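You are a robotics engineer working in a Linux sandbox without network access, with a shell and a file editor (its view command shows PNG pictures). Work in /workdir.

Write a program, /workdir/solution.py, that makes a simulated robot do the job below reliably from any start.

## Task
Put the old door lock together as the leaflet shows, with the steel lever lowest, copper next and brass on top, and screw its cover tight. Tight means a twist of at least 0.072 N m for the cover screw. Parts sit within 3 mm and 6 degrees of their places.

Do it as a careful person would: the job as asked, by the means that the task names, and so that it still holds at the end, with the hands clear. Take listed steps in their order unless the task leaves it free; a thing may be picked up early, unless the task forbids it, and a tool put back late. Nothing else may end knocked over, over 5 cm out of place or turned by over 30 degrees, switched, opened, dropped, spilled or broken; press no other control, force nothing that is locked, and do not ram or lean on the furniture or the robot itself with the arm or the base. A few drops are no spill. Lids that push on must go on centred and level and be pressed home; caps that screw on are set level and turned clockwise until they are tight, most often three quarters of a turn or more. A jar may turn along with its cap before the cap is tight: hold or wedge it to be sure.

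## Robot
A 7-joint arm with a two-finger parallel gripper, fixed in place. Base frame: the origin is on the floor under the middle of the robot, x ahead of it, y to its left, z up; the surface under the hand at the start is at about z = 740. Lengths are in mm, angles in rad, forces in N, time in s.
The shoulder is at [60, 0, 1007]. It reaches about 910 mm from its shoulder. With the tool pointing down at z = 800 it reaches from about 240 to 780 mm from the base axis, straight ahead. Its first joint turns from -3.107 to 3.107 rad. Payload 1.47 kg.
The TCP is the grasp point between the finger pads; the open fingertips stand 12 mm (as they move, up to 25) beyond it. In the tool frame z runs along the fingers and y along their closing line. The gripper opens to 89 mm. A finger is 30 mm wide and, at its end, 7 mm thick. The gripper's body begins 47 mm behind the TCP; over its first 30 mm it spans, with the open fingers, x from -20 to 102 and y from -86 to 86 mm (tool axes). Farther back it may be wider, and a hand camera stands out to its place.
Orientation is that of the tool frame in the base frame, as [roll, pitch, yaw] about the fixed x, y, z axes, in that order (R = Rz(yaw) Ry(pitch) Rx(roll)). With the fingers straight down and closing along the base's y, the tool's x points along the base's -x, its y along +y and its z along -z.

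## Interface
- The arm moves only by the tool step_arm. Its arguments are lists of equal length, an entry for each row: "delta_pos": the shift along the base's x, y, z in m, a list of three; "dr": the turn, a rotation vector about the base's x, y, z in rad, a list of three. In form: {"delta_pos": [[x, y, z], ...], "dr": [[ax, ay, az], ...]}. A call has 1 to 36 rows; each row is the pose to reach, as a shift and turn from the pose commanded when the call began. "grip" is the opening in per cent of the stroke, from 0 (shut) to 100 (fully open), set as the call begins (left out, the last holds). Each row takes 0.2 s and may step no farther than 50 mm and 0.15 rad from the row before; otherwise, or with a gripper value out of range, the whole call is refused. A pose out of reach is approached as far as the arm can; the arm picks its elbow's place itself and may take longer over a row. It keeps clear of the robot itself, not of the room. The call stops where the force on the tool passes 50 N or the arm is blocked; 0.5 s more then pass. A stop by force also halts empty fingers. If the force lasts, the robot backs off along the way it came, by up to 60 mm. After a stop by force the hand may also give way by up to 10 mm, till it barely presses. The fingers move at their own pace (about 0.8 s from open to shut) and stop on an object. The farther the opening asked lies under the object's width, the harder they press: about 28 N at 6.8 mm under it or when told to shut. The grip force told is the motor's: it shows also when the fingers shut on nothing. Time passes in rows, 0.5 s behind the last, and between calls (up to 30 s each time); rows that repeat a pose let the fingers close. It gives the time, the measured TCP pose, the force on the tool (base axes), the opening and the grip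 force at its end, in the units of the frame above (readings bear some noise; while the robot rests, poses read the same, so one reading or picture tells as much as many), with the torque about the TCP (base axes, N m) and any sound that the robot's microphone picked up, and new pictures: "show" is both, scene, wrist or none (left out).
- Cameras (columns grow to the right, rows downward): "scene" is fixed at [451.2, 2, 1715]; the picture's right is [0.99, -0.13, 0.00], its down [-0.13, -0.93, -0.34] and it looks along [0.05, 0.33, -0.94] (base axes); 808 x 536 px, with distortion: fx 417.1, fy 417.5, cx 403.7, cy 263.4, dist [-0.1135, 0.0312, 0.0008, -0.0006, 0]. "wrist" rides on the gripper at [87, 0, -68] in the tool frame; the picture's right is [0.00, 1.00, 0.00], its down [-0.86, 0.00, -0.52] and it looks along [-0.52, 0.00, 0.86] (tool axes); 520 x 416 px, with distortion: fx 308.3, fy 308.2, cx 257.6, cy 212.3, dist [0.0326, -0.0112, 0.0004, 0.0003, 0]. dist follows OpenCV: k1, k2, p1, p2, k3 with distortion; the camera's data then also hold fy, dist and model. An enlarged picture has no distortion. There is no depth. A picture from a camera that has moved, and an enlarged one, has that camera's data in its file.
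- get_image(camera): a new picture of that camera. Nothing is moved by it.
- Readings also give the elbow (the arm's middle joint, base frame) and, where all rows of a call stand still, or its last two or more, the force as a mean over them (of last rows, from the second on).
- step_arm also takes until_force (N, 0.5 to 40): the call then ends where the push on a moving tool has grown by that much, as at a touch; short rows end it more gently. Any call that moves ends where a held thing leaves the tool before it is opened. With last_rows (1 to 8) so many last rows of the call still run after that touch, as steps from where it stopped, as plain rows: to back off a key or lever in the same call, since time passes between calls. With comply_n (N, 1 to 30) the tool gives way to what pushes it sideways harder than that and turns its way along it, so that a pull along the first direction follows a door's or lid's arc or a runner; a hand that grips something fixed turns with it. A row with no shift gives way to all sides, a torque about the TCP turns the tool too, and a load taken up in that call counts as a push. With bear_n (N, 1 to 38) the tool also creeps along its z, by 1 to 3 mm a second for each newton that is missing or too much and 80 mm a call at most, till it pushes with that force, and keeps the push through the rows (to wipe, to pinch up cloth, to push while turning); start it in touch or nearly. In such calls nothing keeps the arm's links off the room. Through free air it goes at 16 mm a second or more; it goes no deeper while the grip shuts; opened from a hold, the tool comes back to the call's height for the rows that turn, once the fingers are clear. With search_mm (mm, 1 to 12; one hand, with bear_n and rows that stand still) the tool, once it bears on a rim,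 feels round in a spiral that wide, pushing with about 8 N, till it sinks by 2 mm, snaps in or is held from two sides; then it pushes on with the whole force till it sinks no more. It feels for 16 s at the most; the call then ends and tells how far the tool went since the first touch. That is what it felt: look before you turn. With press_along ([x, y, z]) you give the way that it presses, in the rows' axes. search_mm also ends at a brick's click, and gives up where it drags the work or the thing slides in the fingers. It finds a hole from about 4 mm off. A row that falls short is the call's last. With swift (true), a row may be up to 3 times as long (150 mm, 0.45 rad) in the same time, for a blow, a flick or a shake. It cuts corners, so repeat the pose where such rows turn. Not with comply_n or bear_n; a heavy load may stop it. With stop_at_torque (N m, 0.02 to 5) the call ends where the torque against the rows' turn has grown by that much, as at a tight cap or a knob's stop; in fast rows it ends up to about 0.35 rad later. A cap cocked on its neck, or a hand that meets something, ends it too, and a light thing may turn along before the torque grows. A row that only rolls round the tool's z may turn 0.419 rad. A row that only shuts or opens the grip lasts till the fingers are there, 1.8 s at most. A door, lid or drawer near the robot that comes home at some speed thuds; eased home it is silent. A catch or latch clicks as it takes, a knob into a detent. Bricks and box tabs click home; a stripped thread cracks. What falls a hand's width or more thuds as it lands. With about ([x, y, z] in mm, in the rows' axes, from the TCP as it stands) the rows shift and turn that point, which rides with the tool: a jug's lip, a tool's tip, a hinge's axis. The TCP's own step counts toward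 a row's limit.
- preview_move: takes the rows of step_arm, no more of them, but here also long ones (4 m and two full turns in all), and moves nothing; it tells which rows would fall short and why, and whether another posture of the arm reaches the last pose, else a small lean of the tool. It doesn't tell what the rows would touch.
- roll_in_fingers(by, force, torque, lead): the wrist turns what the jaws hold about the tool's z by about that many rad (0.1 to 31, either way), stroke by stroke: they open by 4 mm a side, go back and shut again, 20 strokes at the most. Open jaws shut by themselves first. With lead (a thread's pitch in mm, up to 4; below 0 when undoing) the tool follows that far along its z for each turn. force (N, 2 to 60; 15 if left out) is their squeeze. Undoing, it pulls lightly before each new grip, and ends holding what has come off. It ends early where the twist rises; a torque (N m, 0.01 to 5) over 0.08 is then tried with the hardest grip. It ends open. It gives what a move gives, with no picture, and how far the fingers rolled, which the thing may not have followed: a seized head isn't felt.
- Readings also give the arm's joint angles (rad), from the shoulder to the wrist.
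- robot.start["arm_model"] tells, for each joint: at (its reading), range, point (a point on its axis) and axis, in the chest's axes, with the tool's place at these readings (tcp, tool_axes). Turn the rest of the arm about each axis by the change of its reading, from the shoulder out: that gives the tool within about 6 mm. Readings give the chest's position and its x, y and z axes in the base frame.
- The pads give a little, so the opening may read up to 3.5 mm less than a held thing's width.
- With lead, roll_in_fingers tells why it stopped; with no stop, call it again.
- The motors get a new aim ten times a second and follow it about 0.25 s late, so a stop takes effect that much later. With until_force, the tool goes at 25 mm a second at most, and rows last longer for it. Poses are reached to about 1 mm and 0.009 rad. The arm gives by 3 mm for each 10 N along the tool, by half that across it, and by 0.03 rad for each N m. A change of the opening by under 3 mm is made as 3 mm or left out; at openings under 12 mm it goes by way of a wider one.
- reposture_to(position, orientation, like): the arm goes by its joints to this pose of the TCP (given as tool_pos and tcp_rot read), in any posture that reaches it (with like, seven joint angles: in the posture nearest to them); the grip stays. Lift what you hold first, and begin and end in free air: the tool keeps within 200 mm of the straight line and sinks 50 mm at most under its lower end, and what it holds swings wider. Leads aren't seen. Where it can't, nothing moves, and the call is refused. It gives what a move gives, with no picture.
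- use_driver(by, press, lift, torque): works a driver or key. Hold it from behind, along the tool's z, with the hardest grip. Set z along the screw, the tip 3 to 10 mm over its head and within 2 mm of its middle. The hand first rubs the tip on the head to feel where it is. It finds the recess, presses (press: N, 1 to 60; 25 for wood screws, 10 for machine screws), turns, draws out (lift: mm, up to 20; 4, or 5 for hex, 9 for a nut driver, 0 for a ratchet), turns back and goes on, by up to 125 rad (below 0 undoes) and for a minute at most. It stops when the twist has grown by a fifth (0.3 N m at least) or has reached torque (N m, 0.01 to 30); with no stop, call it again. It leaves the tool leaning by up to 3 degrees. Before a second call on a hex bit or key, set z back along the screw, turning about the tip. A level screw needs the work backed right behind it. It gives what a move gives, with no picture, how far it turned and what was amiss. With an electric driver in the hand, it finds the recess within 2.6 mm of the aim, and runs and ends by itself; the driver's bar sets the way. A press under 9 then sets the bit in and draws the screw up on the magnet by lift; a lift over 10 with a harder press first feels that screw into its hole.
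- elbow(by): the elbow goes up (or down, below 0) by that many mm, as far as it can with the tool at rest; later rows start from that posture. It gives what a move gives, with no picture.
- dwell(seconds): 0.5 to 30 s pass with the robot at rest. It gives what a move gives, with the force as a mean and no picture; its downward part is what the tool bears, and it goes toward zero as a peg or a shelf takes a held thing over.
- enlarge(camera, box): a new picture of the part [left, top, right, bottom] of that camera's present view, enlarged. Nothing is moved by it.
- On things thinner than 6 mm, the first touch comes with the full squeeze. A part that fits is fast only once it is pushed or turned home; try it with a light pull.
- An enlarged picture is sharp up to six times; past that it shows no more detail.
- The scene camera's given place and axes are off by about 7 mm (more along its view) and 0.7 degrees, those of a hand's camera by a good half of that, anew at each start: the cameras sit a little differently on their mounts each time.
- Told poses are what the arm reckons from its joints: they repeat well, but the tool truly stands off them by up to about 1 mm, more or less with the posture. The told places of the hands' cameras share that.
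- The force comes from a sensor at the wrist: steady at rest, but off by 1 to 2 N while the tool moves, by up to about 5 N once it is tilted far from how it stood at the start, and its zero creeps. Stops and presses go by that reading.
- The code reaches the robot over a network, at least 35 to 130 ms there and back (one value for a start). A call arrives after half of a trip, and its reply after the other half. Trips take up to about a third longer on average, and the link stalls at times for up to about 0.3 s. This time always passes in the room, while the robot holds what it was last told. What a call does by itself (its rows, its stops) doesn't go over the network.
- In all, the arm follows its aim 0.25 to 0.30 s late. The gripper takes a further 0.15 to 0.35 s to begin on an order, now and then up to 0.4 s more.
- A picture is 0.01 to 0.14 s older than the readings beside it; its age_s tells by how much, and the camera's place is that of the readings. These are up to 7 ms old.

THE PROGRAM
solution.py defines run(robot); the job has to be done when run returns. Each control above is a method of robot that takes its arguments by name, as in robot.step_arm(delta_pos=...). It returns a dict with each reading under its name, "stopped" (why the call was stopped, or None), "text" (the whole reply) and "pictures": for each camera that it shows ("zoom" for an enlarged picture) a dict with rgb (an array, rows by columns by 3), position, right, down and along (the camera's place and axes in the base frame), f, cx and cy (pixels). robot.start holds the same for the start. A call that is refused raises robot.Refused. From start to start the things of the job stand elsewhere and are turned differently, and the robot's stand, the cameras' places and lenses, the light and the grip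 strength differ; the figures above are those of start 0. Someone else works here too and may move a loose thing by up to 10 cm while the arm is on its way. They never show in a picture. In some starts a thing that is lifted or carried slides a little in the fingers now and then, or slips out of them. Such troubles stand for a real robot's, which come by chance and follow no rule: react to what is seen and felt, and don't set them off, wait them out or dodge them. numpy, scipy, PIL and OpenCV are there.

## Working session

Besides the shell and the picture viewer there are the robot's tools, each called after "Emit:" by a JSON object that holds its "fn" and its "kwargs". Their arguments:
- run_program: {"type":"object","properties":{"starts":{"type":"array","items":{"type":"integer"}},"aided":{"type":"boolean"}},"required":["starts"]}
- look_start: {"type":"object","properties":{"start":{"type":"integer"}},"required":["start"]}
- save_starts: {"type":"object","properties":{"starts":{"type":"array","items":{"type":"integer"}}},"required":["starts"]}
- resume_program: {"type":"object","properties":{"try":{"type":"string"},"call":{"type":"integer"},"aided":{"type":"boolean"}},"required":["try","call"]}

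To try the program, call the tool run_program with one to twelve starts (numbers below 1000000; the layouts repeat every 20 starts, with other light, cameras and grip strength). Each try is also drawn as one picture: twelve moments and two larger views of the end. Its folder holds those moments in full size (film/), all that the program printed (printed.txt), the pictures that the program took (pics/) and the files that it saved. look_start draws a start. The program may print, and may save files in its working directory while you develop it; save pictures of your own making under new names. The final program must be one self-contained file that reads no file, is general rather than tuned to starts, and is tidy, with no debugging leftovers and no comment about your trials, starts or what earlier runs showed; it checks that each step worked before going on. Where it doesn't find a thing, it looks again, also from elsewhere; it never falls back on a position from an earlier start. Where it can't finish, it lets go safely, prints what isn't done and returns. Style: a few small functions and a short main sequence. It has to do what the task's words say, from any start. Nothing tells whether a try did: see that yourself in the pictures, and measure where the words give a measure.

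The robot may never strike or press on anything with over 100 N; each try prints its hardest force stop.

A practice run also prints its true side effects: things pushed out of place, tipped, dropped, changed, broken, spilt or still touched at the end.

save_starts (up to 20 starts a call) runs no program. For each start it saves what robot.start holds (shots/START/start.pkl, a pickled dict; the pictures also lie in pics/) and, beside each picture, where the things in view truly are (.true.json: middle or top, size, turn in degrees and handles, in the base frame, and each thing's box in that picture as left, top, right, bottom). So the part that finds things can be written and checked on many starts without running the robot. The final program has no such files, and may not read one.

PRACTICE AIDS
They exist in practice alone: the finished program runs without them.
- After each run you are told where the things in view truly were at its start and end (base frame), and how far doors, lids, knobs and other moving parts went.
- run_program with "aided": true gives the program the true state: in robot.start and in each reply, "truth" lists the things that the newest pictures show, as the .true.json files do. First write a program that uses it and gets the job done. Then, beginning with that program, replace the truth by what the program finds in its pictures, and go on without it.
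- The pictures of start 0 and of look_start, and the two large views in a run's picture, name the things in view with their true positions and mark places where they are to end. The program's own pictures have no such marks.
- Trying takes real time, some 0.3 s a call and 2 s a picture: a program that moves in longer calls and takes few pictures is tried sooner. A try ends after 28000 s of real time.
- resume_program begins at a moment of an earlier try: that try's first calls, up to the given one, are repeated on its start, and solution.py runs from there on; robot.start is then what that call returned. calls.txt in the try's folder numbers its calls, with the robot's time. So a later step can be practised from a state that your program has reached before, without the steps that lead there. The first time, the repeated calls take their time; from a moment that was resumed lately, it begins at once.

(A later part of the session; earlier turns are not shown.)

Emit:
{"fn": "run_program", "kwargs": {"starts": [34,35,36,37,38,39,22,23,25,26,27,31]}}

```text
start 34: the program ran to its end; ended at 1093 s after 589 calls; force stops 0; side effects: none; picture: runs/018_start34/film.png
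truly, at the start (base frame, mm): latch bolt middle [306.0, 663.0, 747.0], turned -50.0 degrees; dead bolt middle [281.0, 620.0, 748.0], turned -49.0 degrees; spindle hub middle [662.0, 358.0, 750.0], turned -81.0 degrees; steel lever middle [219.0, 481.0, 755.0], turned -45.0 degrees; copper lever middle [258.0, 520.0, 755.0], turned -45.0 degrees; brass lever middle [179.0, 441.0, 755.0], turned -45.0 degrees; lock cover middle [515.0, 131.0, 748.0], turned -60.0 degrees; knob rose middle [717.0, 280.0, 744.0], turned -17.0 degrees; door knob middle [668.0, 194.0, 781.0], turned -45.0 degrees; door key middle [612.0, 251.0, 777.0], turned -45.0 degrees; cover screw middle [566.0, 297.0, 766.0], turned -45.0 degrees
truly, at the end (base frame, mm): latch bolt middle [416.0, 433.0, 768.0], turned -45.0 degrees; dead bolt middle [401.0, 381.0, 769.0], turned -45.0 degrees; lock cover middle [428.0, 378.0, 785.0], turned -45.0 degrees; knob rose middle [472.0, 377.0, 785.0], turned -77.0 degrees; door knob middle [472.0, 377.0, 801.0], turned -44.0 degrees; door key middle [401.0, 346.0, 794.0], turned -45.0 degrees; cover screw middle [409.0, 410.0, 774.0], turned -105.0 degrees; cross screwdriver middle [311.0, 317.0, 755.0], turned 125.0 degrees; leaflet middle [552.0, 661.0, 873.0], turned -52.0 degrees
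ved [ 0.08 -0.26 -0.32] [0.25 0.03 0.06] 0.4s
      [206] KNOB fit 0.56 at [300.  40.  60.] moved [ 0.   -0.01 -0.01] [-0.01  0.01  0.04] 0.1s
      [207] KNOB fit 0.55 at [300.  40.  60.] moved [ 0.08 -0.14 -0.18] [0.25 0.03 0.03] 0.1s
   held [-0.14  0.08  0.18] [ 0.03  0.25 -0.03] t 1026.4 F [0.4, -0.6, -1.2] M [0.08, 0.04, 0.01] w 50.0
== put knob 1026.4
      [208] KNOB fit 0.51 at [32. 30. 75.] moved [-0.09  0.02 -0.09] [ 0.01 -0.08 -0.02] 0.4s
      [209] KNOB fit 0.51 at [32. 30. 75.] moved [-0.01 -0.06 -0.03] [-0.11  0.01 -0.  ] 0.2s
      [210] KNOB fit 0.51 at [32. 30. 75.] moved [-0.09  0.04 -0.07] [ 0.02 -0.07 -0.01] 0.2s
   held [ 0.04 -0.09  0.07] [-0.07  0.02  0.01] t 1031.6 F [-0.3, -0.4, -1.8] M [0.04, -0.04, 0.02] w 50.0
      [211] COVER fit 0.60 at [ 1.  0. 24.] moved [0.66 0.25 0.09] [0.01 0.02 0.14] 0.2s
   lowered 0.01 [0.22 0.3 ] t 1046.0 F [0.2, -0.1, 0.5] M [0.05, -0.06, 0.02] w 50.0
   check
      [212] KNOB fit 0.61 at [33. 30. 41.] moved [ 0.04 -0.13  0.56] [ 0.37 -0.05 -0.02] 0.2s
== pick key 1049.7
   plan (0, 0, 48) lean [ 0. -0.  0.] roll 113 clash [0, 0]
      [213] KEY fit 0.81 at [220.  40.  16.] moved [-1.63  0.36  0.05] [-0.    0.02  0.1 ] 0.2s
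      [214] KEY fit 0.81 at [221.  40.  17.] moved [ 0.2  -0.13  0.11] [-0.    0.01  0.01] 0.1s
   lowered 0.59 [0.36 0.41] t 1064.4 F [0.2, -0.5, 0.5] M [0.05, 0.01, 0.02] w 12.8
      [215] KEY fit 0.64 at [221.  41.  57.] moved [-0.1   0.22 -0.37] [ 0.33  3.08 -0.01] 0.3s
      [216] KEY fit 0.64 at [221.  40.  57.] moved [ 0.   -0.01 -0.02] [ 0.07  0.09 -0.01] 0.1s
      [217] KEY fit 0.68 at [220.  40.  57.] moved [-0.33  0.17 -0.02] [0.38 0.18 0.23] 0.1s
   held [0.33 0.17 0.03] [-0.38  0.18 -0.22] t 1068.3 F [0.5, -0.4, -0.4] M [0.05, 0.07, 0.0] w 4.0
== put key 1068.3
      [218] KEY fit 0.50 at [  4. -42.  60.] moved [ 0.06  0.01 -0.28] [0.2  2.79 0.01] 0.3s
      [219] KEY fit 0.50 at [  4. -42.  60.] moved [ 0.02 -0.01 -0.02] [0.05 0.04 0.  ] 0.1s
      [220] KEY fit 0.49 at [  3. -42.  60.] moved [-0.1   0.    0.04] [ 0.12  0.07 -0.01] 0.1s
   held [ 0.1   0.   -0.04] [-0.12  0.07  0.01] t 1072.3 F [0.0, -0.3, -0.3] M [0.03, -0.02, 0.02] w 4.0
      [221] COVER fit 0.61 at [ 1.  0. 24.] moved [0.56 0.1  0.15] [0.04 0.   0.12] 0.2s
   lowered 0.20 [0.33 0.46] t 1084.7 F [0.2, 0.0, 0.5] M [-0.04, 0.03, 0.01] w 4.0
   check
      [222] KEY fit 0.78 at [  4. -41.  34.] moved [-0.27  0.49  0.12] [-0.04  0.33 -0.08] 0.1s
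The lock is put together; its screw held 0.20 N m.

start 35: the program ran to its end; ended at 606 s after 252 calls; force stops 0; side effects: none; picture: runs/018_start35/film.png
truly, at the start (base frame, mm): latch bolt middle [366.0, 596.0, 747.0], turned -40.0 degrees; dead bolt middle [311.0, 583.0, 748.0], turned -48.0 degrees; spindle hub middle [684.0, 359.0, 750.0], turned -49.0 degrees; steel lever middle [219.0, 481.0, 755.0], turned -45.0 degrees; copper lever middle [258.0, 520.0, 755.0], turned -45.0 degrees; brass lever middle [179.0, 441.0, 755.0], turned -45.0 degrees; lock cover middle [497.0, 147.0, 748.0], turned -40.0 degrees; knob rose middle [716.0, 266.0, 744.0], turned -46.0 degrees; door knob middle [668.0, 194.0, 781.0], turned -45.0 degrees; door key middle [612.0, 251.0, 777.0], turned -45.0 degrees; cover screw middle [566.0, 297.0, 766.0], turned -45.0 degrees; cross screwdriver middle [306.0, 302.0, 755.0], turned 118.0 degrees
truly, at the end (base frame, mm): latch bolt middle [417.0, 431.0, 768.0], turned -45.0 degrees; dead bolt middle [403.0, 381.0, 769.0], turned -45.0 degrees; spindle hub middle [471.0, 377.0, 771.0], turned -45.0 degrees; steel lever middle [406.0, 357.0, 770.0], turned -46.0 degrees; copper lever middle [258.0, 520.0, 755.0], turned -45.0 degrees; brass lever middle [179.0, 441.0, 755.0], turned -45.0 degrees; lock cover middle [497.0, 147.0, 748.0], turned -40.0 degrees; knob rose middle [716.0, 266.0, 744.0], turned -46.0 degrees; door knob middle [668.0, 194.0, 781.0], turned -45.0 degrees; door key middle [612.0, 251.0, 777.0], turned -45.0 degrees; cover screw middle [566.0, 297.0, 766.0], turned -45.0 degrees; leaflet middle [533.0, 677.0, 873.0], turned -36.0 degrees
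.00 at [-91. 236.  23.] moved [0. 0. 0.] [-0. -0.  0.] 0.3s
      [287] LEVER14 fit 0.00 at [-91. 236.  23.] moved [0. 0. 0.] [ 0.  0. -0.] 0.3s
      [288] LEVER14 fit 0.00 at [-91. 236.  17.] moved [0. 0. 0.] [-0. -0.  0.] 0.3s
      [289] LEVER14 fit 0.00 at [-91. 236.  17.] moved [0. 0. 0.] [-0.  0. -0.] 0.4s
      [290] LEVER14 fit 0.00 at [-91. 236.  17.] moved [0. 0. 0.] [ 0. -0.  0.] 0.2s
      [291] LEVER14 fit 0.87 at [-91. 235.  17.] moved [-0.   -1.3   0.72] [-3.01  0.63  1.59] 0.2s
      [292] LEVER14 fit 0.89 at [-90. 235.  18.] moved [ 1.52 -1.07  1.12] [0.13 0.65 2.29] 0.3s
      [293] LEVER14 fit 0.00 at [-91. 236.  17.] moved [0. 0. 0.] [ 0. -0.  0.] 0.2s
      [294] LEVER14 fit 0.00 at [-91. 236.  17.] moved [0. 0. 0.] [0. 0. 0.] 0.2s
      [295] LEVER14 fit 0.00 at [-91. 236.  17.] moved [0. 0. 0.] [-0. -0.  0.] 0.2s
      [296] LEVER14 fit 0.00 at [-91. 236.  17.] moved [0. 0. 0.] [ 0.  0. -0.] 0.2s
      [297] LEVER14 fit 0.88 at [-92. 238.  29.] moved [-0.39  1.87 -0.02] [ 0.01 -0.06  0.87] 0.5s
      [298] LEVER14 fit 0.54 at [-90. 237.  28.] moved [ 1.26  1.22 -0.86] [ 3.28 -0.27 -0.92] 0.5s
      [299] LEVER14 fit 0.63 at [-91. 237.  28.] moved [-0.09  0.47 -0.99] [ 0.18 -0.82 -0.34] 0.4s
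      [300] LEVER14 fit 0.77 at [-90. 238.  28.] moved [ 1.19  2.22 -0.16] [0.13 0.27 1.43] 0.5s
      [301] LEVER14 fit 0.51 at [-94. 237.  28.] moved [-3.16  1.17 -0.65] [ 0.87  0.25 -1.03] 0.6s
      [302] LEVER14 fit 0.90 at [-91. 238.  29.] moved [-0.    1.37  0.66] [4.57 1.16 1.42] 0.6s
      [303] LEVER14 fit 0.00 at [-91. 236.  29.] moved [0. 0. 0.] [0. 0. 0.] 0.3s
      [304] LEVER14 fit 0.92 at [-92. 237.  28.] moved [-0.95  1.12 -0.9 ] [-0.31 -2.33  1.07] 0.5s
      [305] LEVER14 fit 0.00 at [-91. 236.  29.] moved [0. 0. 0.] [ 0.  0. -0.] 0.4s
      [306] LEVER14 fit 0.83 at [-92. 237.  23.] moved [-0.67  2.42  0.11] [3.11 0.2  0.24] 0.4s
  inspected steel lever [530.2 610.2 784.8] z axis [0.2  0.23 0.95] 140
Mishap with the steel lever: it is out of reach
== pick steel lever 592.6
Mishap with the steel lever: it is out of reach
== pick steel lever 594.6
Mishap with the steel lever: it is out of reach
== pick steel lever 596.6
Mishap with the steel lever: it is out of reach
== pick steel lever 598.6
Mishap with the steel lever: it is out of reach
== pick steel lever 600.7
Mishap with the steel lever: it is out of reach
Not done: steel lever, copper lever, brass lever, cover, screw, rose, knob, key; the steel lever could not be handled

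start 36: the program ran to its end; ended at 1464 s after 843 calls; force stops 0; side effects: none; picture: runs/018_start36/film.png
truly, at the start (base frame, mm): latch bolt middle [330.0, 615.0, 747.0], turned -18.0 degrees; dead bolt middle [400.0, 656.0, 748.0], turned -44.0 degrees; spindle hub middle [608.0, 344.0, 750.0], turned -46.0 degrees; steel lever middle [219.0, 481.0, 755.0], turned -45.0 degrees; copper lever middle [258.0, 520.0, 755.0], turned -45.0 degrees; brass lever middle [179.0, 441.0, 755.0], turned -45.0 degrees; lock cover middle [504.0, 155.0, 748.0], turned -28.0 degrees; knob rose middle [696.0, 288.0, 744.0], turned -44.0 degrees; door knob middle [668.0, 194.0, 781.0], turned -45.0 degrees; door key middle [612.0, 251.0, 777.0], turned -45.0 degrees; cover screw middle [566.0, 297.0, 766.0], turned -45.0 degrees; cross screwdriver middle [331.0, 296.0, 755.0], turned 143.0 degrees
truly, at the end (base frame, mm): latch bolt middle [416.0, 433.0, 768.0], turned -45.0 degrees; dead bolt middle [402.0, 382.0, 769.0], turned -45.0 degrees; lock cover middle [428.0, 378.0, 785.0], turned -45.0 degrees; knob rose middle [696.0, 288.0, 744.0], turned -44.0 degrees; door knob middle [668.0, 194.0, 781.0], turned -45.0 degrees; door key middle [612.0, 251.0, 777.0], turned -45.0 degrees; cross screwdriver middle [576.0, 384.0, 755.0], turned 135.0 degrees; leaflet middle [685.0, 572.0, 873.0], turned -47.0 degrees
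63 at [103. 109.  31.] moved [ 0.79  0.12 -0.93] [ 0.07 -0.66 -0.49] 0.7s
      [317] DRIVER fit 0.63 at [103. 109.  31.] moved [ 0.06  0.   -0.01] [ 0.02 -0.01  0.01] 0.2s
      [318] DRIVER fit 0.62 at [102. 109.  31.] moved [ 0.22  0.15 -0.37] [ 0.05 -0.42 -0.5 ] 0.2s
   held [-0.2   0.16  0.38] [-0.05 -0.42  0.5 ] t 1398.0 F [1.1, -1.4, -1.3] M [0.15, 0.15, 0.01] w 33.7
== put screwdriver 1398.0
      [319] DRIVER fit 0.58 at [102. 110.  10.] moved [ 0.51 -0.17 -0.68] [ 0.08 -0.52  0.02] 0.7s
      [320] DRIVER fit 0.59 at [102. 110.  10.] moved [ 0.04 -0.04 -0.  ] [ 0.03 -0.    0.08] 0.2s
      [321] DRIVER fit 0.58 at [101. 110.  11.] moved [ 0.24 -0.14 -0.27] [ 0.05 -0.29 -0.02] 0.2s
   held [-0.22 -0.14  0.28] [-0.05 -0.29  0.02] t 1401.7 F [1.0, -1.2, -1.4] M [0.13, 0.15, 0.0] w 33.7
      [322] CASE fit 0.56 at [ 0. -1.  1.] moved [ 0.15 -0.83 -0.07] [-0.03  0.01 -0.12] 0.5s
   lowered 1.14 [ 0.19 -0.09] t 1414.0 F [1.1, -1.1, 0.0] M [0.08, 0.19, 0.01] w 33.7
== pick screwdriver 1417.7
   plan (148, 0, -10) lean [ 0. -0.  0.] roll 105 clash [0, 0]
      [323] DRIVER fit 0.64 at [101. 109.  -8.] moved [-0.28 -0.08  0.06] [ 0.   -0.06  0.  ] 0.5s
      [324] DRIVER fit 0.61 at [101. 109.  -8.] moved [-0.24  0.04 -0.01] [ 0.   -0.05 -0.14] 0.2s
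   lowered 0.30 [-0.8  -0.49] t 1430.0 F [1.2, -1.4, -0.4] M [0.16, 0.19, 0.01] w 38.5
      [325] DRIVER fit 0.70 at [101. 109.  30.] moved [ 0.14  0.22 -1.42] [ 0.08 -2.57 -1.1 ] 0.9s
      [326] DRIVER fit 0.66 at [101. 109.  31.] moved [-0.3  -0.01  0.72] [ 0.03  1.51 -0.19] 0.2s
      [327] DRIVER fit 0.66 at [101. 109.  31.] moved [ 0.03  0.24 -0.5 ] [ 0.06 -0.41 -1.21] 0.2s
   held [-0.01  0.24  0.5 ] [-0.07 -0.41  1.21] t 1434.0 F [1.0, -1.3, -1.3] M [0.13, 0.15, 0.01] w 33.7
Mishap with the screwdriver: there is no room for the fingers
== put screwdriver 1437.0
      [328] DRIVER fit 0.60 at [102. 110.  10.] moved [ 0.64 -0.17 -0.6 ] [ 0.1  -0.59 -0.18] 1.0s
      [329] DRIVER fit 0.61 at [102. 110.  11.] moved [-0.02  0.02  0.1 ] [ 0.03  0.11 -0.02] 0.2s
      [330] DRIVER fit 0.59 at [102. 110.  11.] moved [ 0.52 -0.22 -0.43] [ 0.06 -0.48 -0.06] 0.2s
   held [-0.5  -0.23  0.45] [-0.05 -0.49  0.06] t 1439.5 F [1.3, -1.6, -1.0] M [0.18, 0.19, 0.0] w 33.7
      [331] CASE fit 0.59 at [ 0. -1.  1.] moved [ 0.01 -0.86 -0.06] [-0.03  0.01 -0.15] 0.5s
   lowered 1.05 [0.45 0.12] t 1451.9 F [0.9, -1.5, -0.1] M [0.15, 0.15, 0.01] w 33.7
Not done: screw, rose, knob, key; the screwdriver could not be handled

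start 37: the program ran to its end; ended at 1169 s after 609 calls; force stops 0; side effects: none; picture: runs/018_start37/film.png
truly, at the start (base frame, mm): latch bolt middle [402.0, 679.0, 747.0], turned -68.0 degrees; dead bolt middle [290.0, 592.0, 748.0], turned -30.0 degrees; spindle hub middle [660.0, 352.0, 750.0], turned -26.0 degrees; steel lever middle [238.0, 483.0, 753.0], turned -43.0 degrees; copper lever middle [260.0, 536.0, 755.0], turned -45.0 degrees; brass lever middle [177.0, 455.0, 753.0], turned -44.0 degrees; lock cover middle [520.0, 174.0, 748.0], turned -54.0 degrees; knob rose middle [711.0, 274.0, 744.0], turned -35.0 degrees; door knob middle [668.0, 194.0, 781.0], turned -45.0 degrees; door key middle [612.0, 251.0, 777.0], turned -45.0 degrees; cover screw middle [566.0, 297.0, 766.0], turned -45.0 degrees; cross screwdriver middle [313.0, 328.0, 755.0], turned 124.0 degrees; acorn finial middle [21.0, 622.0, 778.0], turned -45.0 degrees
truly, at the end (base frame, mm): latch bolt middle [416.0, 432.0, 768.0], turned -44.0 degrees; dead bolt middle [403.0, 381.0, 769.0], turned -45.0 degrees; lock cover middle [428.0, 379.0, 785.0], turned -45.0 degrees; knob rose middle [472.0, 377.0, 785.0], turned -1.0 degrees; door knob middle [473.0, 378.0, 801.0], turned -45.0 degrees; door key middle [401.0, 346.0, 794.0], turned -45.0 degrees; cover screw middle [409.0, 410.0, 774.0], turned -93.0 degrees; cross screwdriver middle [313.0, 328.0, 755.0], turned 124.0 degrees; leaflet middle [663.0, 543.0, 873.0], turned -46.0 degrees
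 [-0.47 -0.33 -0.81] [-1.11 -0.43  0.06] 0.3s
      [230] KNOB fit 0.45 at [301.  38.  59.] moved [-0.05 -0.05 -0.04] [ 0.   -0.11  0.03] 0.1s
      [231] KNOB fit 0.45 at [301.  39.  60.] moved [-0.48  0.51 -0.32] [-0.03 -0.27 -0.04] 0.1s
   held [ 0.51 -0.48  0.32] [-0.27 -0.03  0.04] t 1104.1 F [0.1, -0.3, -2.0] M [0.04, 0.01, -0.01] w 50.2
== put knob 1104.1
      [232] KNOB fit 0.45 at [32. 30. 75.] moved [-0.1  -0.67  0.13] [-0.8  -0.4   0.21] 0.5s
      [233] KNOB fit 0.45 at [32. 30. 75.] moved [-0.01 -0.02 -0.02] [ 0.   -0.08  0.04] 0.2s
      [234] KNOB fit 0.45 at [32. 30. 75.] moved [-0.11 -0.64  0.13] [-0.74 -0.35  0.06] 0.2s
   held [-0.64 -0.11 -0.13] [-0.35 -0.74 -0.06] t 1108.9 F [0.2, -0.2, -1.9] M [0.01, 0.02, 0.0] w 50.2
      [235] COVER fit 0.48 at [ 0.  1. 24.] moved [0.36 0.6  0.15] [-0.01  0.   -0.01] 0.3s
   lowered -0.04 [ 0.43 -0.06] t 1123.3 F [0.3, -0.6, -0.4] M [0.02, 0.04, 0.0] w 50.2
   check
      [236] KNOB fit 0.58 at [33. 31. 41.] moved [0.23 0.34 0.55] [ 0.16 -0.06  0.24] 0.2s
== pick key 1126.8
   plan (0, 0, 48) lean [ 0. -0.  0.] roll 113 clash [0, 0]
      [237] KEY fit 0.72 at [221.  40.  16.] moved [-1.06  0.46  0.05] [0.   0.01 0.06] 0.2s
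      [238] KEY fit 0.74 at [221.  40.  16.] moved [0.18 0.   0.11] [0.   0.01 0.06] 0.1s
   lowered -0.02 [-0.5   0.25] t 1141.3 F [0.2, -0.2, -0.2] M [0.02, 0.03, 0.0] w 12.5
      [239] KEY fit 0.62 at [221.  40.  58.] moved [0.15 0.09 0.99] [ 0.1 -0.2  0. ] 0.2s
      [240] KEY fit 0.64 at [221.  40.  58.] moved [-0.01 -0.    0.01] [ 0.02 -0.01  0.  ] 0.1s
      [241] KEY fit 0.61 at [221.  40.  57.] moved [0.58 0.12 0.06] [ 0.05 -0.42  0.  ] 0.1s
   held [-0.58  0.12 -0.06] [-0.05 -0.42 -0.  ] t 1145.1 F [0.4, 0.0, -0.9] M [-0.01, 0.05, 0.0] w 4.0
== put key 1145.1
      [242] KEY fit 0.51 at [  4. -42.  60.] moved [-0.36 -0.08  0.63] [ 0.09  4.42 -0.  ] 0.3s
      [243] KEY fit 0.52 at [  4. -42.  60.] moved [ 0.03 -0.02  0.  ] [ 0.04  0.12 -0.  ] 0.1s
      [244] KEY fit 0.48 at [  4. -42.  59.] moved [-0.23 -0.07 -0.04] [0.03 0.14 0.  ] 0.1s
   held [ 0.23 -0.07  0.04] [-0.03  0.14 -0.  ] t 1149.0 F [0.4, 0.0, -0.9] M [0.0, 0.05, 0.0] w 4.0
      [245] COVER fit 0.58 at [-0.  0. 24.] moved [-0.12  0.27  0.18] [ 0.02  0.01 -0.03] 0.2s
   lowered -0.40 [-0.65 -0.02] t 1161.4 F [0.6, -0.5, 0.1] M [0.0, 0.04, 0.0] w 4.0
   check
      [246] KEY fit 0.64 at [  4. -42.  33.] moved [-0.18  0.03 -0.18] [ 0.05 -0.13  0.22] 0.1s
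The lock is put together; its screw held 0.18 N m.

start 38: the program ran to its end; ended at 1057 s after 581 calls; force stops 0; side effects: none; picture: runs/018_start38/film.png
truly, at the start (base frame, mm): latch bolt middle [406.0, 601.0, 747.0], turned -16.0 degrees; dead bolt middle [322.0, 563.0, 748.0], turned -38.0 degrees; spindle hub middle [559.0, 425.0, 750.0], turned -64.0 degrees; steel lever middle [235.0, 482.0, 755.0], turned -43.0 degrees; copper lever middle [258.0, 520.0, 755.0], turned -45.0 degrees; brass lever middle [179.0, 441.0, 755.0], turned -45.0 degrees; lock cover middle [534.0, 154.0, 748.0], turned -39.0 degrees; knob rose middle [733.0, 260.0, 744.0], turned -32.0 degrees; door knob middle [668.0, 194.0, 781.0], turned -45.0 degrees; door key middle [612.0, 251.0, 777.0], turned -45.0 degrees; cover screw middle [566.0, 297.0, 766.0], turned -45.0 degrees
truly, at the end (base frame, mm): latch bolt middle [416.0, 432.0, 768.0], turned -46.0 degrees; dead bolt middle [402.0, 381.0, 769.0], turned -45.0 degrees; lock cover middle [427.0, 378.0, 785.0], turned -45.0 degrees; knob rose middle [471.0, 376.0, 785.0], turned 4.0 degrees; door knob middle [472.0, 376.0, 801.0], turned -46.0 degrees; door key middle [400.0, 346.0, 794.0], turned -45.0 degrees; cover screw middle [409.0, 410.0, 774.0], turned -88.0 degrees; cross screwdriver middle [296.0, 297.0, 755.0], turned 144.0 degrees; leaflet middle [610.0, 642.0, 873.0], turned -51.0 degrees
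-0.98  0.02  0.03] 0.4s
      [204] KNOB fit 0.46 at [300.  36.  59.] moved [-0.03 -0.03 -0.03] [-0.03 -0.02 -0.01] 0.1s
      [205] KNOB fit 0.46 at [300.  37.  59.] moved [-0.36 -0.18 -0.05] [-0.01  0.03 -0.02] 0.1s
   held [-0.18 -0.36  0.05] [ 0.03 -0.01  0.02] t 991.8 F [-0.2, -0.3, -1.5] M [0.08, -0.03, 0.02] w 50.1
== put knob 991.8
      [206] KNOB fit 0.40 at [33. 30. 75.] moved [-0.22  0.35  0.04] [ 0.06 -0.12  0.01] 0.7s
      [207] KNOB fit 0.41 at [32. 30. 75.] moved [-0.03  0.02  0.02] [-0.   -0.06  0.02] 0.2s
      [208] KNOB fit 0.40 at [33. 30. 75.] moved [-0.23  0.28 -0.01] [-0.   -0.11  0.  ] 0.3s
   held [ 0.28 -0.23  0.01] [-0.11 -0.   -0.  ] t 996.8 F [-0.2, -0.3, -1.7] M [0.08, -0.02, 0.02] w 50.1
      [209] COVER fit 0.52 at [ 0. -0. 24.] moved [ 0.3  -0.47  0.01] [-0.04 -0.   -0.05] 0.3s
   lowered 0.24 [0.11 0.47] t 1011.2 F [-0.2, -0.3, 0.2] M [0.05, 0.0, 0.02] w 50.1
   check
      [210] KNOB fit 0.56 at [33. 29. 41.] moved [ 0.54 -0.1   0.63] [0.3  0.34 0.01] 0.2s
== pick key 1014.6
   plan (0, 0, 48) lean [ 0. -0.  0.] roll 113 clash [0, 0]
      [211] KEY fit 0.67 at [221.  39.  16.] moved [-0.73  0.97  0.07] [-0.    0.01 -0.12] 0.3s
      [212] KEY fit 0.74 at [221.  39.  16.] moved [-0.18  0.33  0.08] [-0.    0.01  0.31] 0.1s
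   lowered 0.22 [ 0.58 -0.24] t 1029.4 F [-0.3, -0.3, -0.1] M [0.06, -0.04, 0.03] w 13.2
      [213] KEY fit 0.66 at [221.  39.  56.] moved [-0.46 -0.18  0.42] [-0.12  0.23  0.01] 0.3s
      [214] KEY fit 0.67 at [221.  39.  56.] moved [-0.01 -0.    0.01] [-0.01  0.    0.  ] 0.1s
      [215] KEY fit 0.67 at [221.  39.  56.] moved [-0.14 -0.19  0.02] [-0.11  0.11 -0.01] 0.1s
   held [ 0.14 -0.19 -0.02] [0.11 0.11 0.01] t 1033.4 F [0.0, -0.4, -0.2] M [0.09, 0.0, 0.02] w 3.9
== put key 1033.4
      [216] KEY fit 0.44 at [  3. -43.  60.] moved [-0.62 -0.12  0.89] [-0.09  0.07  0.16] 0.5s
      [217] KEY fit 0.47 at [  3. -43.  60.] moved [-0.02  0.02  0.02] [-0.04 -0.   -0.  ] 0.2s
      [218] KEY fit 0.45 at [  4. -43.  59.] moved [ 0.   -0.13  0.03] [-0.1   0.08 -0.  ] 0.2s
   held [-0.   -0.13 -0.03] [0.1  0.08 0.  ] t 1037.5 F [-0.3, -0.3, 0.0] M [0.06, -0.04, 0.03] w 3.9
      [219] COVER fit 0.53 at [-1. -1. 24.] moved [-0.51 -0.62 -0.25] [ 0.01 -0.01 -0.06] 0.3s
   lowered -0.40 [-0.01  0.47] t 1049.5 F [0.0, -0.3, 0.5] M [0.04, -0.02, 0.03] w 3.9
   check
      [220] KEY fit 0.65 at [  4. -42.  33.] moved [0.23 0.52 0.08] [-0.19 -0.01  0.41] 0.1s
The lock is put together; its screw held 0.20 N m.

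start 39: the program ran to its end; ended at 1375 s after 709 calls; force stops 0; side effects: none; picture: runs/018_start39/film.png
truly, at the start (base frame, mm): latch bolt middle [326.0, 672.0, 747.0], turned -15.0 degrees; dead bolt middle [285.0, 596.0, 748.0], turned -46.0 degrees; spindle hub middle [596.0, 439.0, 750.0], turned -71.0 degrees; steel lever middle [219.0, 481.0, 755.0], turned -45.0 degrees; copper lever middle [258.0, 520.0, 755.0], turned -45.0 degrees; brass lever middle [179.0, 441.0, 755.0], turned -45.0 degrees; lock cover middle [503.0, 155.0, 748.0], turned -46.0 degrees; knob rose middle [672.0, 320.0, 744.0], turned -73.0 degrees; door knob middle [668.0, 194.0, 781.0], turned -45.0 degrees; door key middle [612.0, 251.0, 777.0], turned -45.0 degrees; cover screw middle [566.0, 297.0, 766.0], turned -45.0 degrees; cross screwdriver middle [323.0, 323.0, 755.0], turned 130.0 degrees; leaflet middle [612.0, 638.0, 873.0], turned -40.0 degrees
truly, at the end (base frame, mm): latch bolt middle [416.0, 433.0, 768.0], turned -45.0 degrees; dead bolt middle [402.0, 381.0, 769.0], turned -45.0 degrees; lock cover middle [428.0, 379.0, 785.0], turned -45.0 degrees; knob rose middle [472.0, 377.0, 785.0], turned -55.0 degrees; door knob middle [661.0, 202.0, 780.0], turned -46.0 degrees; door key middle [612.0, 251.0, 777.0], turned -45.0 degrees
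guess RACK [(0.43, -65, 0), (0.42, -65, 0), (0.36, -36, 0), (0.35, -36, 0)]
      [348] RACK fit 0.86 at [235.  40.  -8.] moved [-1.81 -0.03  0.55] [0.01 0.04 0.  ] 0.2s
      [349] RACK fit 0.86 at [235.  40.  -8.] moved [-1.81 -0.03  0.55] [-0.01 -0.04  0.  ] 0.2s
  found knob (array([669., 193., 782.]), -45)
  found key (array([613., 249., 778.]), -45)
   plan (0, 0, 50) lean [-0. -0.  0.] roll 29 clash [0, 0]
      [350] KNOB fit 0.11 at [304.  39.  21.] moved [ 1.7  -1.48  0.01] [ 0.    0.01 -0.22] 0.2s
Mishap with the knob: it was no longer where it had been seen
== pick knob 1322.3
  over [303.  40.] 220
    guess RACK [(0.35, -65, 0), (0.35, -65, 0), (0.28, -36, 0), (0.27, -36, 0)]
      [351] RACK fit 0.83 at [235.  41.  -8.] moved [-1.92  0.12  0.64] [-0.01 -0.05  0.  ] 0.3s
      [352] RACK fit 0.83 at [235.  41.  -8.] moved [-1.92  0.12  0.64] [0.01 0.05 0.  ] 0.3s
  found knob (array([669., 193., 782.]), -45)
  found key (array([613., 249., 778.]), -45)
   plan (0, 0, 50) lean [-0. -0.  0.] roll 29 clash [0, 0]
      [353] KNOB fit 0.10 at [304.  39.  21.] moved [ 1.59 -1.68  0.03] [ 0.    0.01 -0.15] 0.3s
Mishap with the knob: it was no longer where it had been seen
== pick knob 1337.5
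  over [303.  41.] 330
    guess RACK [(0.52, -69, 0), (0.52, -65, 0), (0.38, -32, 0), (0.37, -135, 0)]
      [354] RACK fit 0.88 at [235.  40.  -8.] moved [ 1.95 -0.11  0.54] [-0.   -0.05  0.  ] 0.3s
      [355] RACK fit 0.88 at [235.  40.  -8.] moved [ 1.95 -0.11  0.54] [0.   0.05 0.  ] 0.3s
  found knob (array([669., 193., 782.]), -45)
  found key (array([612., 250., 778.]), -45)
   plan (0, 0, 50) lean [-0. -0.  0.] roll 29 clash [0, 0]
      [356] KNOB fit 0.10 at [304.  39.  20.] moved [ 1.62 -1.65  0.02] [ 0.    0.   -0.24] 0.2s
Mishap with the knob: it was no longer where it had been seen
== pick knob 1352.3
  over [302.  40.] 260
    guess RACK [(0.42, -65, 0), (0.42, -65, 0), (0.35, -36, 0), (0.34, -36, 0)]
      [357] RACK fit 0.86 at [235.  40.  -9.] moved [-1.91 -0.12  0.41] [ 0.    0.05 -0.01] 0.3s
      [358] RACK fit 0.86 at [235.  40.  -9.] moved [-1.91 -0.12  0.41] [-0.01 -0.04 -0.01] 0.3s
  found knob (array([669., 193., 782.]), -45)
  found key (array([612., 249., 778.]), -45)
   plan (0, 0, 50) lean [-0. -0.  0.] roll 29 clash [0, 0]
      [359] KNOB fit 0.10 at [304.  39.  20.] moved [ 1.77 -1.59  0.01] [ 0.    0.01 -0.09] 0.2s
Mishap with the knob: it was no longer where it had been seen
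Not done: knob, key; the knob could not be handled

start 22: the program ran to its end; ended at 1153 s after 623 calls; force stops 0; side effects: none; picture: runs/018_start22/film.png
truly, at the start (base frame, mm): latch bolt middle [368.0, 650.0, 747.0], turned -42.0 degrees; dead bolt middle [325.0, 557.0, 748.0], turned -34.0 degrees; spindle hub middle [560.0, 454.0, 750.0], turned -69.0 degrees; steel lever middle [219.0, 481.0, 755.0], turned -45.0 degrees; copper lever middle [258.0, 520.0, 755.0], turned -45.0 degrees; brass lever middle [179.0, 441.0, 755.0], turned -45.0 degrees; lock cover middle [520.0, 124.0, 748.0], turned -62.0 degrees; knob rose middle [742.0, 280.0, 744.0], turned -59.0 degrees; door knob middle [668.0, 194.0, 781.0], turned -45.0 degrees; door key middle [612.0, 251.0, 777.0], turned -45.0 degrees; cover screw middle [566.0, 297.0, 766.0], turned -45.0 degrees; cross screwdriver middle [308.0, 296.0, 755.0], turned 147.0 degrees
truly, at the end (base frame, mm): latch bolt middle [417.0, 432.0, 768.0], turned -45.0 degrees; dead bolt middle [402.0, 382.0, 769.0], turned -45.0 degrees; lock cover middle [428.0, 377.0, 785.0], turned -45.0 degrees; knob rose middle [472.0, 376.0, 785.0], turned -30.0 degrees; door knob middle [472.0, 376.0, 801.0], turned -45.0 degrees; door key middle [400.0, 346.0, 794.0], turned -45.0 degrees; cover screw middle [409.0, 410.0, 774.0], turned -112.0 degrees; cross screwdriver middle [308.0, 298.0, 755.0], turned 147.0 degrees; leaflet middle [692.0, 587.0, 873.0], turned -57.0 degrees
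.8  -0.36 -0.74] [ 0.06 -0.2  -0.08] 0.4s
      [219] KNOB fit 0.48 at [300.  38.  60.] moved [-0.02 -0.02 -0.01] [-0.01 -0.07  0.02] 0.1s
      [220] KNOB fit 0.45 at [300.  39.  60.] moved [-0.75 -0.04 -0.45] [ 0.12 -0.07  0.02] 0.1s
   held [-0.03 -0.75  0.45] [-0.07  0.12 -0.02] t 1086.3 F [0.0, -0.2, -1.4] M [0.05, -0.01, 0.0] w 50.0
== put knob 1086.3
      [221] KNOB fit 0.45 at [32. 30. 76.] moved [-0.15  0.04  0.57] [ 0.34 -0.23 -0.21] 0.3s
      [222] KNOB fit 0.45 at [32. 30. 76.] moved [-0.   -0.03  0.01] [-0.11 -0.06 -0.06] 0.2s
      [223] KNOB fit 0.44 at [32. 30. 75.] moved [-0.15 -0.17  0.39] [ 0.17 -0.25 -0.16] 0.1s
   held [-0.17 -0.15 -0.39] [-0.25  0.17  0.16] t 1091.4 F [0.1, -0.5, -1.4] M [0.07, 0.02, 0.01] w 50.0
      [224] COVER fit 0.50 at [ 1. -1. 24.] moved [ 0.59 -0.61  0.4 ] [ 0.01  0.04 -0.06] 0.2s
   lowered -0.12 [0.39 0.02] t 1105.6 F [-0.2, -0.2, 0.4] M [0.02, 0.0, 0.01] w 50.0
   check
      [225] KNOB fit 0.56 at [33. 30. 41.] moved [0.39 0.54 0.18] [0.18 0.02 0.23] 0.2s
== pick key 1109.3
   plan (0, 0, 48) lean [ 0. -0.  0.] roll 113 clash [0, 0]
      [226] KEY fit 0.74 at [221.  39.  16.] moved [-1.54  0.5   0.04] [0.   0.01 0.18] 0.2s
      [227] KEY fit 0.78 at [221.  39.  16.] moved [0.08 0.03 0.1 ] [0.   0.01 0.04] 0.1s
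   lowered 0.29 [ 0.23 -0.19] t 1124.2 F [0.2, 0.0, 0.2] M [0.01, 0.01, 0.01] w 12.4
      [228] KEY fit 0.68 at [220.  41.  56.] moved [-0.18  0.62 -0.09] [ 0.12  2.54 -0.  ] 0.3s
      [229] KEY fit 0.69 at [220.  41.  56.] moved [ 0.02  0.19 -0.03] [-0.51  0.06 -0.38] 0.1s
      [230] KEY fit 0.69 at [220.  41.  56.] moved [-0.28  0.79 -0.03] [-0.37  0.16 -0.45] 0.1s
   held [0.28 0.79 0.03] [0.37 0.16 0.45] t 1128.1 F [0.3, -0.1, -0.6] M [0.02, 0.04, 0.0] w 4.0
== put key 1128.1
      [231] KEY fit 0.63 at [  5. -42.  59.] moved [ 0.39 -0.06 -0.33] [-0.04 -0.11  0.34] 0.3s
      [232] KEY fit 0.58 at [  5. -42.  59.] moved [0.03 0.   0.  ] [ 0.   -0.02 -0.01] 0.1s
      [233] KEY fit 0.63 at [  4. -42.  60.] moved [ 0.14 -0.07  0.01] [-0.05 -0.11  0.31] 0.1s
   held [-0.14 -0.07 -0.01] [ 0.05 -0.11 -0.31] t 1132.2 F [-0.2, -0.1, -0.1] M [0.02, -0.03, 0.01] w 4.0
      [234] COVER fit 0.62 at [ 0. -1. 24.] moved [ 0.27 -0.73  0.17] [ 0.04  0.   -0.03] 0.2s
   lowered -0.53 [0.06 0.17] t 1144.7 F [0.6, 0.0, 0.4] M [-0.01, 0.02, 0.01] w 4.0
   check
      [235] KEY fit 0.71 at [  4. -42.  33.] moved [-0.34  0.29 -0.26] [ 0.08 -0.02 -0.  ] 0.1s
The lock is put together; its screw held 0.24 N m.

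start 23: the program ran to its end; ended at 1106 s after 600 calls; force stops 0; side effects: none; picture: runs/018_start23/film.png
truly, at the start (base frame, mm): latch bolt middle [444.0, 657.0, 747.0], turned -38.0 degrees; dead bolt middle [281.0, 625.0, 748.0], turned -41.0 degrees; spindle hub middle [578.0, 402.0, 750.0], turned -62.0 degrees; steel lever middle [219.0, 481.0, 755.0], turned -45.0 degrees; copper lever middle [263.0, 509.0, 755.0], turned -50.0 degrees; brass lever middle [179.0, 441.0, 755.0], turned -45.0 degrees; lock cover middle [548.0, 129.0, 748.0], turned -42.0 degrees; knob rose middle [706.0, 269.0, 744.0], turned -42.0 degrees; door knob middle [668.0, 194.0, 781.0], turned -45.0 degrees; door key middle [612.0, 251.0, 777.0], turned -45.0 degrees; cover screw middle [566.0, 297.0, 766.0], turned -45.0 degrees; end post middle [113.0, 714.0, 820.0], turned -45.0 degrees; acorn finial middle [21.0, 622.0, 778.0], turned -45.0 degrees; end post middle [159.0, 760.0, 820.0], turned -45.0 degrees; cross screwdriver middle [335.0, 298.0, 755.0], turned 127.0 degrees
truly, at the end (base frame, mm): latch bolt middle [416.0, 433.0, 768.0], turned -45.0 degrees; dead bolt middle [402.0, 382.0, 769.0], turned -45.0 degrees; lock cover middle [428.0, 379.0, 785.0], turned -45.0 degrees; knob rose middle [472.0, 377.0, 785.0], turned -87.0 degrees; door knob middle [472.0, 378.0, 801.0], turned -45.0 degrees; door key middle [401.0, 346.0, 794.0], turned -45.0 degrees; cover screw middle [409.0, 410.0, 774.0], turned -87.0 degrees; cross screwdriver middle [335.0, 298.0, 755.0], turned 128.0 degrees; leaflet middle [709.0, 475.0, 873.0], turned -44.0 degrees
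0.42] [ 0.31 -0.58 -0.08] 0.3s
      [221] KNOB fit 0.49 at [300.  39.  59.] moved [-0.08 -0.05 -0.03] [-0.01 -0.06 -0.21] 0.1s
      [222] KNOB fit 0.45 at [300.  39.  60.] moved [-0.33 -0.07 -0.27] [ 0.24 -0.41 -0.06] 0.1s
   held [-0.07 -0.33  0.27] [-0.41  0.24  0.06] t 1046.2 F [0.1, 0.3, -1.6] M [-0.07, 0.0, 0.03] w 50.0
== put knob 1046.2
      [223] KNOB fit 0.43 at [32. 29. 75.] moved [-0.14 -1.02 -0.37] [-0.82 -0.33 -0.42] 0.4s
      [224] KNOB fit 0.44 at [32. 29. 75.] moved [-0.02 -0.02 -0.02] [-0.02 -0.04 -0.06] 0.1s
      [225] KNOB fit 0.43 at [32. 30. 76.] moved [-0.06 -0.14  0.12] [ 0.28 -0.26 -0.19] 0.2s
   held [-0.14 -0.06 -0.12] [-0.26  0.29  0.18] t 1051.0 F [0.0, 0.6, -1.5] M [-0.11, -0.02, 0.04] w 50.0
      [226] COVER fit 0.39 at [ 0.  0. 24.] moved [0.3  0.25 0.01] [-0.01  0.02  0.04] 0.2s
   lowered -0.18 [-0.12 -0.52] t 1060.2 F [0.0, 0.4, 0.5] M [-0.07, 0.1, 0.04] w 50.0
   check
      [227] KNOB fit 0.57 at [32. 31. 41.] moved [-0.35  0.36  0.35] [0.15 0.03 0.24] 0.1s
== pick key 1063.9
   plan (0, 0, 48) lean [ 0. -0.  0.] roll 113 clash [0, 0]
      [228] KEY fit 0.66 at [221.  40.  16.] moved [-1.98  0.27 -0.  ] [0.   0.   0.03] 0.2s
      [229] KEY fit 0.68 at [221.  40.  16.] moved [ 0.14 -0.17  0.08] [0.   0.01 0.12] 0.1s
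   lowered -0.47 [-0.06 -0.3 ] t 1078.4 F [0.4, 0.9, 0.3] M [-0.15, 0.04, 0.03] w 12.8
      [230] KEY fit 0.64 at [220.  39.  57.] moved [-0.57  0.15  0.3 ] [ 0.27 -0.78  0.02] 0.2s
      [231] KEY fit 0.64 at [220.  39.  57.] moved [-0.02 -0.01  0.01] [ 0.06 -0.04  0.01] 0.1s
      [232] KEY fit 0.60 at [221.  39.  57.] moved [-0.22  0.16 -0.04] [ 0.2  -0.03  0.  ] 0.1s
   held [0.22 0.17 0.04] [-0.2  -0.03 -0.  ] t 1082.2 F [0.2, 0.8, 0.3] M [-0.13, 0.01, 0.03] w 4.0
== put key 1082.2
      [233] KEY fit 0.54 at [  3. -43.  60.] moved [-0.27 -0.15  0.7 ] [-0.04 -0.22 -0.01] 0.3s
      [234] KEY fit 0.54 at [  3. -43.  60.] moved [-0.01 -0.01  0.01] [ 0.01 -0.01 -0.  ] 0.1s
      [235] KEY fit 0.52 at [  4. -43.  59.] moved [ 0.18 -0.17  0.07] [-0.04 -0.04 -0.  ] 0.1s
   held [-0.18 -0.17 -0.07] [ 0.04 -0.04  0.  ] t 1086.1 F [0.3, 0.4, -0.1] M [-0.08, 0.02, 0.03] w 4.0
      [236] COVER fit 0.48 at [ 0.  0. 24.] moved [ 0.05  0.33 -0.16] [ 0.01 -0.02 -0.05] 0.2s
   lowered 0.17 [-0.38  0.1 ] t 1098.0 F [0.4, 0.4, 0.9] M [-0.06, 0.02, 0.04] w 4.0
   check
      [237] KEY fit 0.75 at [  4. -42.  33.] moved [ 0.09 -0.19  0.03] [-0.   -0.16  0.29] 0.2s
The lock is put together; its screw held 0.17 N m.

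start 25: the program ran to its end; ended at 1053 s after 578 calls; force stops 0; side effects: none; picture: runs/018_start25/film.png
truly, at the start (base frame, mm): latch bolt middle [329.0, 655.0, 747.0], turned -57.0 degrees; dead bolt middle [313.0, 557.0, 748.0], turned -47.0 degrees; spindle hub middle [684.0, 340.0, 750.0], turned -48.0 degrees; steel lever middle [219.0, 481.0, 755.0], turned -45.0 degrees; copper lever middle [258.0, 520.0, 755.0], turned -45.0 degrees; brass lever middle [179.0, 441.0, 755.0], turned -45.0 degrees; lock cover middle [544.0, 141.0, 748.0], turned -53.0 degrees; knob rose middle [724.0, 237.0, 744.0], turned -53.0 degrees; door knob middle [668.0, 194.0, 781.0], turned -45.0 degrees; door key middle [612.0, 251.0, 777.0], turned -45.0 degrees; cover screw middle [566.0, 297.0, 766.0], turned -45.0 degrees; cross screwdriver middle [300.0, 294.0, 755.0], turned 130.0 degrees
truly, at the end (base frame, mm): latch bolt middle [416.0, 432.0, 768.0], turned -46.0 degrees; dead bolt middle [401.0, 381.0, 769.0], turned -45.0 degrees; lock cover middle [428.0, 378.0, 785.0], turned -45.0 degrees; knob rose middle [471.0, 376.0, 785.0], turned -37.0 degrees; door knob middle [472.0, 377.0, 801.0], turned -44.0 degrees; door key middle [399.0, 347.0, 795.0], turned -46.0 degrees; cover screw middle [409.0, 410.0, 774.0], turned -80.0 degrees; cross screwdriver middle [300.0, 294.0, 755.0], turned 130.0 degrees; leaflet middle [616.0, 636.0, 873.0], turned -33.0 degrees
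.38 -1.07] [-0.08  0.06  0.01] 0.4s
      [222] KNOB fit 0.49 at [299.  42.  60.] moved [-0.   -0.02 -0.01] [-0.01  0.    0.  ] 0.1s
      [223] KNOB fit 0.46 at [299.  43.  60.] moved [-0.12  0.07 -0.57] [0.05 0.03 0.01] 0.1s
   held [ 0.07 -0.12  0.57] [ 0.03  0.05 -0.01] t 987.9 F [0.1, -0.1, -1.5] M [0.02, 0.03, -0.01] w 50.0
== put knob 987.9
      [224] KNOB fit 0.43 at [32. 29. 75.] moved [ 0.04 -0.94 -0.65] [-1.07 -0.03 -0.08] 0.6s
      [225] KNOB fit 0.43 at [32. 29. 75.] moved [ 0.   -0.01 -0.01] [-0.    0.   -0.03] 0.2s
      [226] KNOB fit 0.43 at [32. 30. 75.] moved [ 0.06 -0.15 -0.19] [-0.15 -0.01 -0.02] 0.2s
   held [-0.15  0.06  0.19] [-0.01 -0.15  0.02] t 992.9 F [0.2, 0.1, -1.7] M [-0.02, 0.04, 0.0] w 50.0
      [227] COVER fit 0.54 at [-0. -0. 24.] moved [-0.27 -0.01  0.02] [-0.02  0.01  0.02] 0.3s
   lowered 0.21 [ 0.59 -0.28] t 1007.1 F [0.3, -0.3, -0.2] M [-0.01, 0.06, -0.01] w 50.0
   check
      [228] KNOB fit 0.55 at [31. 30. 41.] moved [-0.37  0.39  0.65] [ 0.12  0.01 -0.02] 0.2s
== pick key 1010.6
   plan (0, 0, 48) lean [ 0. -0.  0.] roll 113 clash [0, 0]
      [229] KEY fit 0.65 at [221.  42.  17.] moved [-1.7  -0.22 -0.01] [-0.   -0.   -0.11] 0.2s
      [230] KEY fit 0.74 at [220.  42.  17.] moved [-0.82  0.24 -0.07] [-0.    0.   -0.07] 0.1s
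   lowered 0.42 [-0.38  0.67] t 1025.2 F [0.5, 0.0, -0.2] M [0.0, 0.09, 0.0] w 12.8
      [231] KEY fit 0.67 at [221.  42.  56.] moved [ 0.1  -0.12 -0.06] [0.1  2.57 0.01] 0.4s
      [232] KEY fit 0.67 at [221.  41.  56.] moved [ 0.02 -0.1  -0.02] [0.3  0.07 0.24] 0.2s
      [233] KEY fit 0.68 at [220.  42.  56.] moved [-0.01 -0.12  0.02] [0.09 0.01 0.01] 0.1s
   held [ 0.01 -0.12 -0.02] [-0.1   0.01 -0.01] t 1029.0 F [0.3, 0.0, -0.5] M [0.01, 0.05, -0.01] w 4.0
== put key 1029.0
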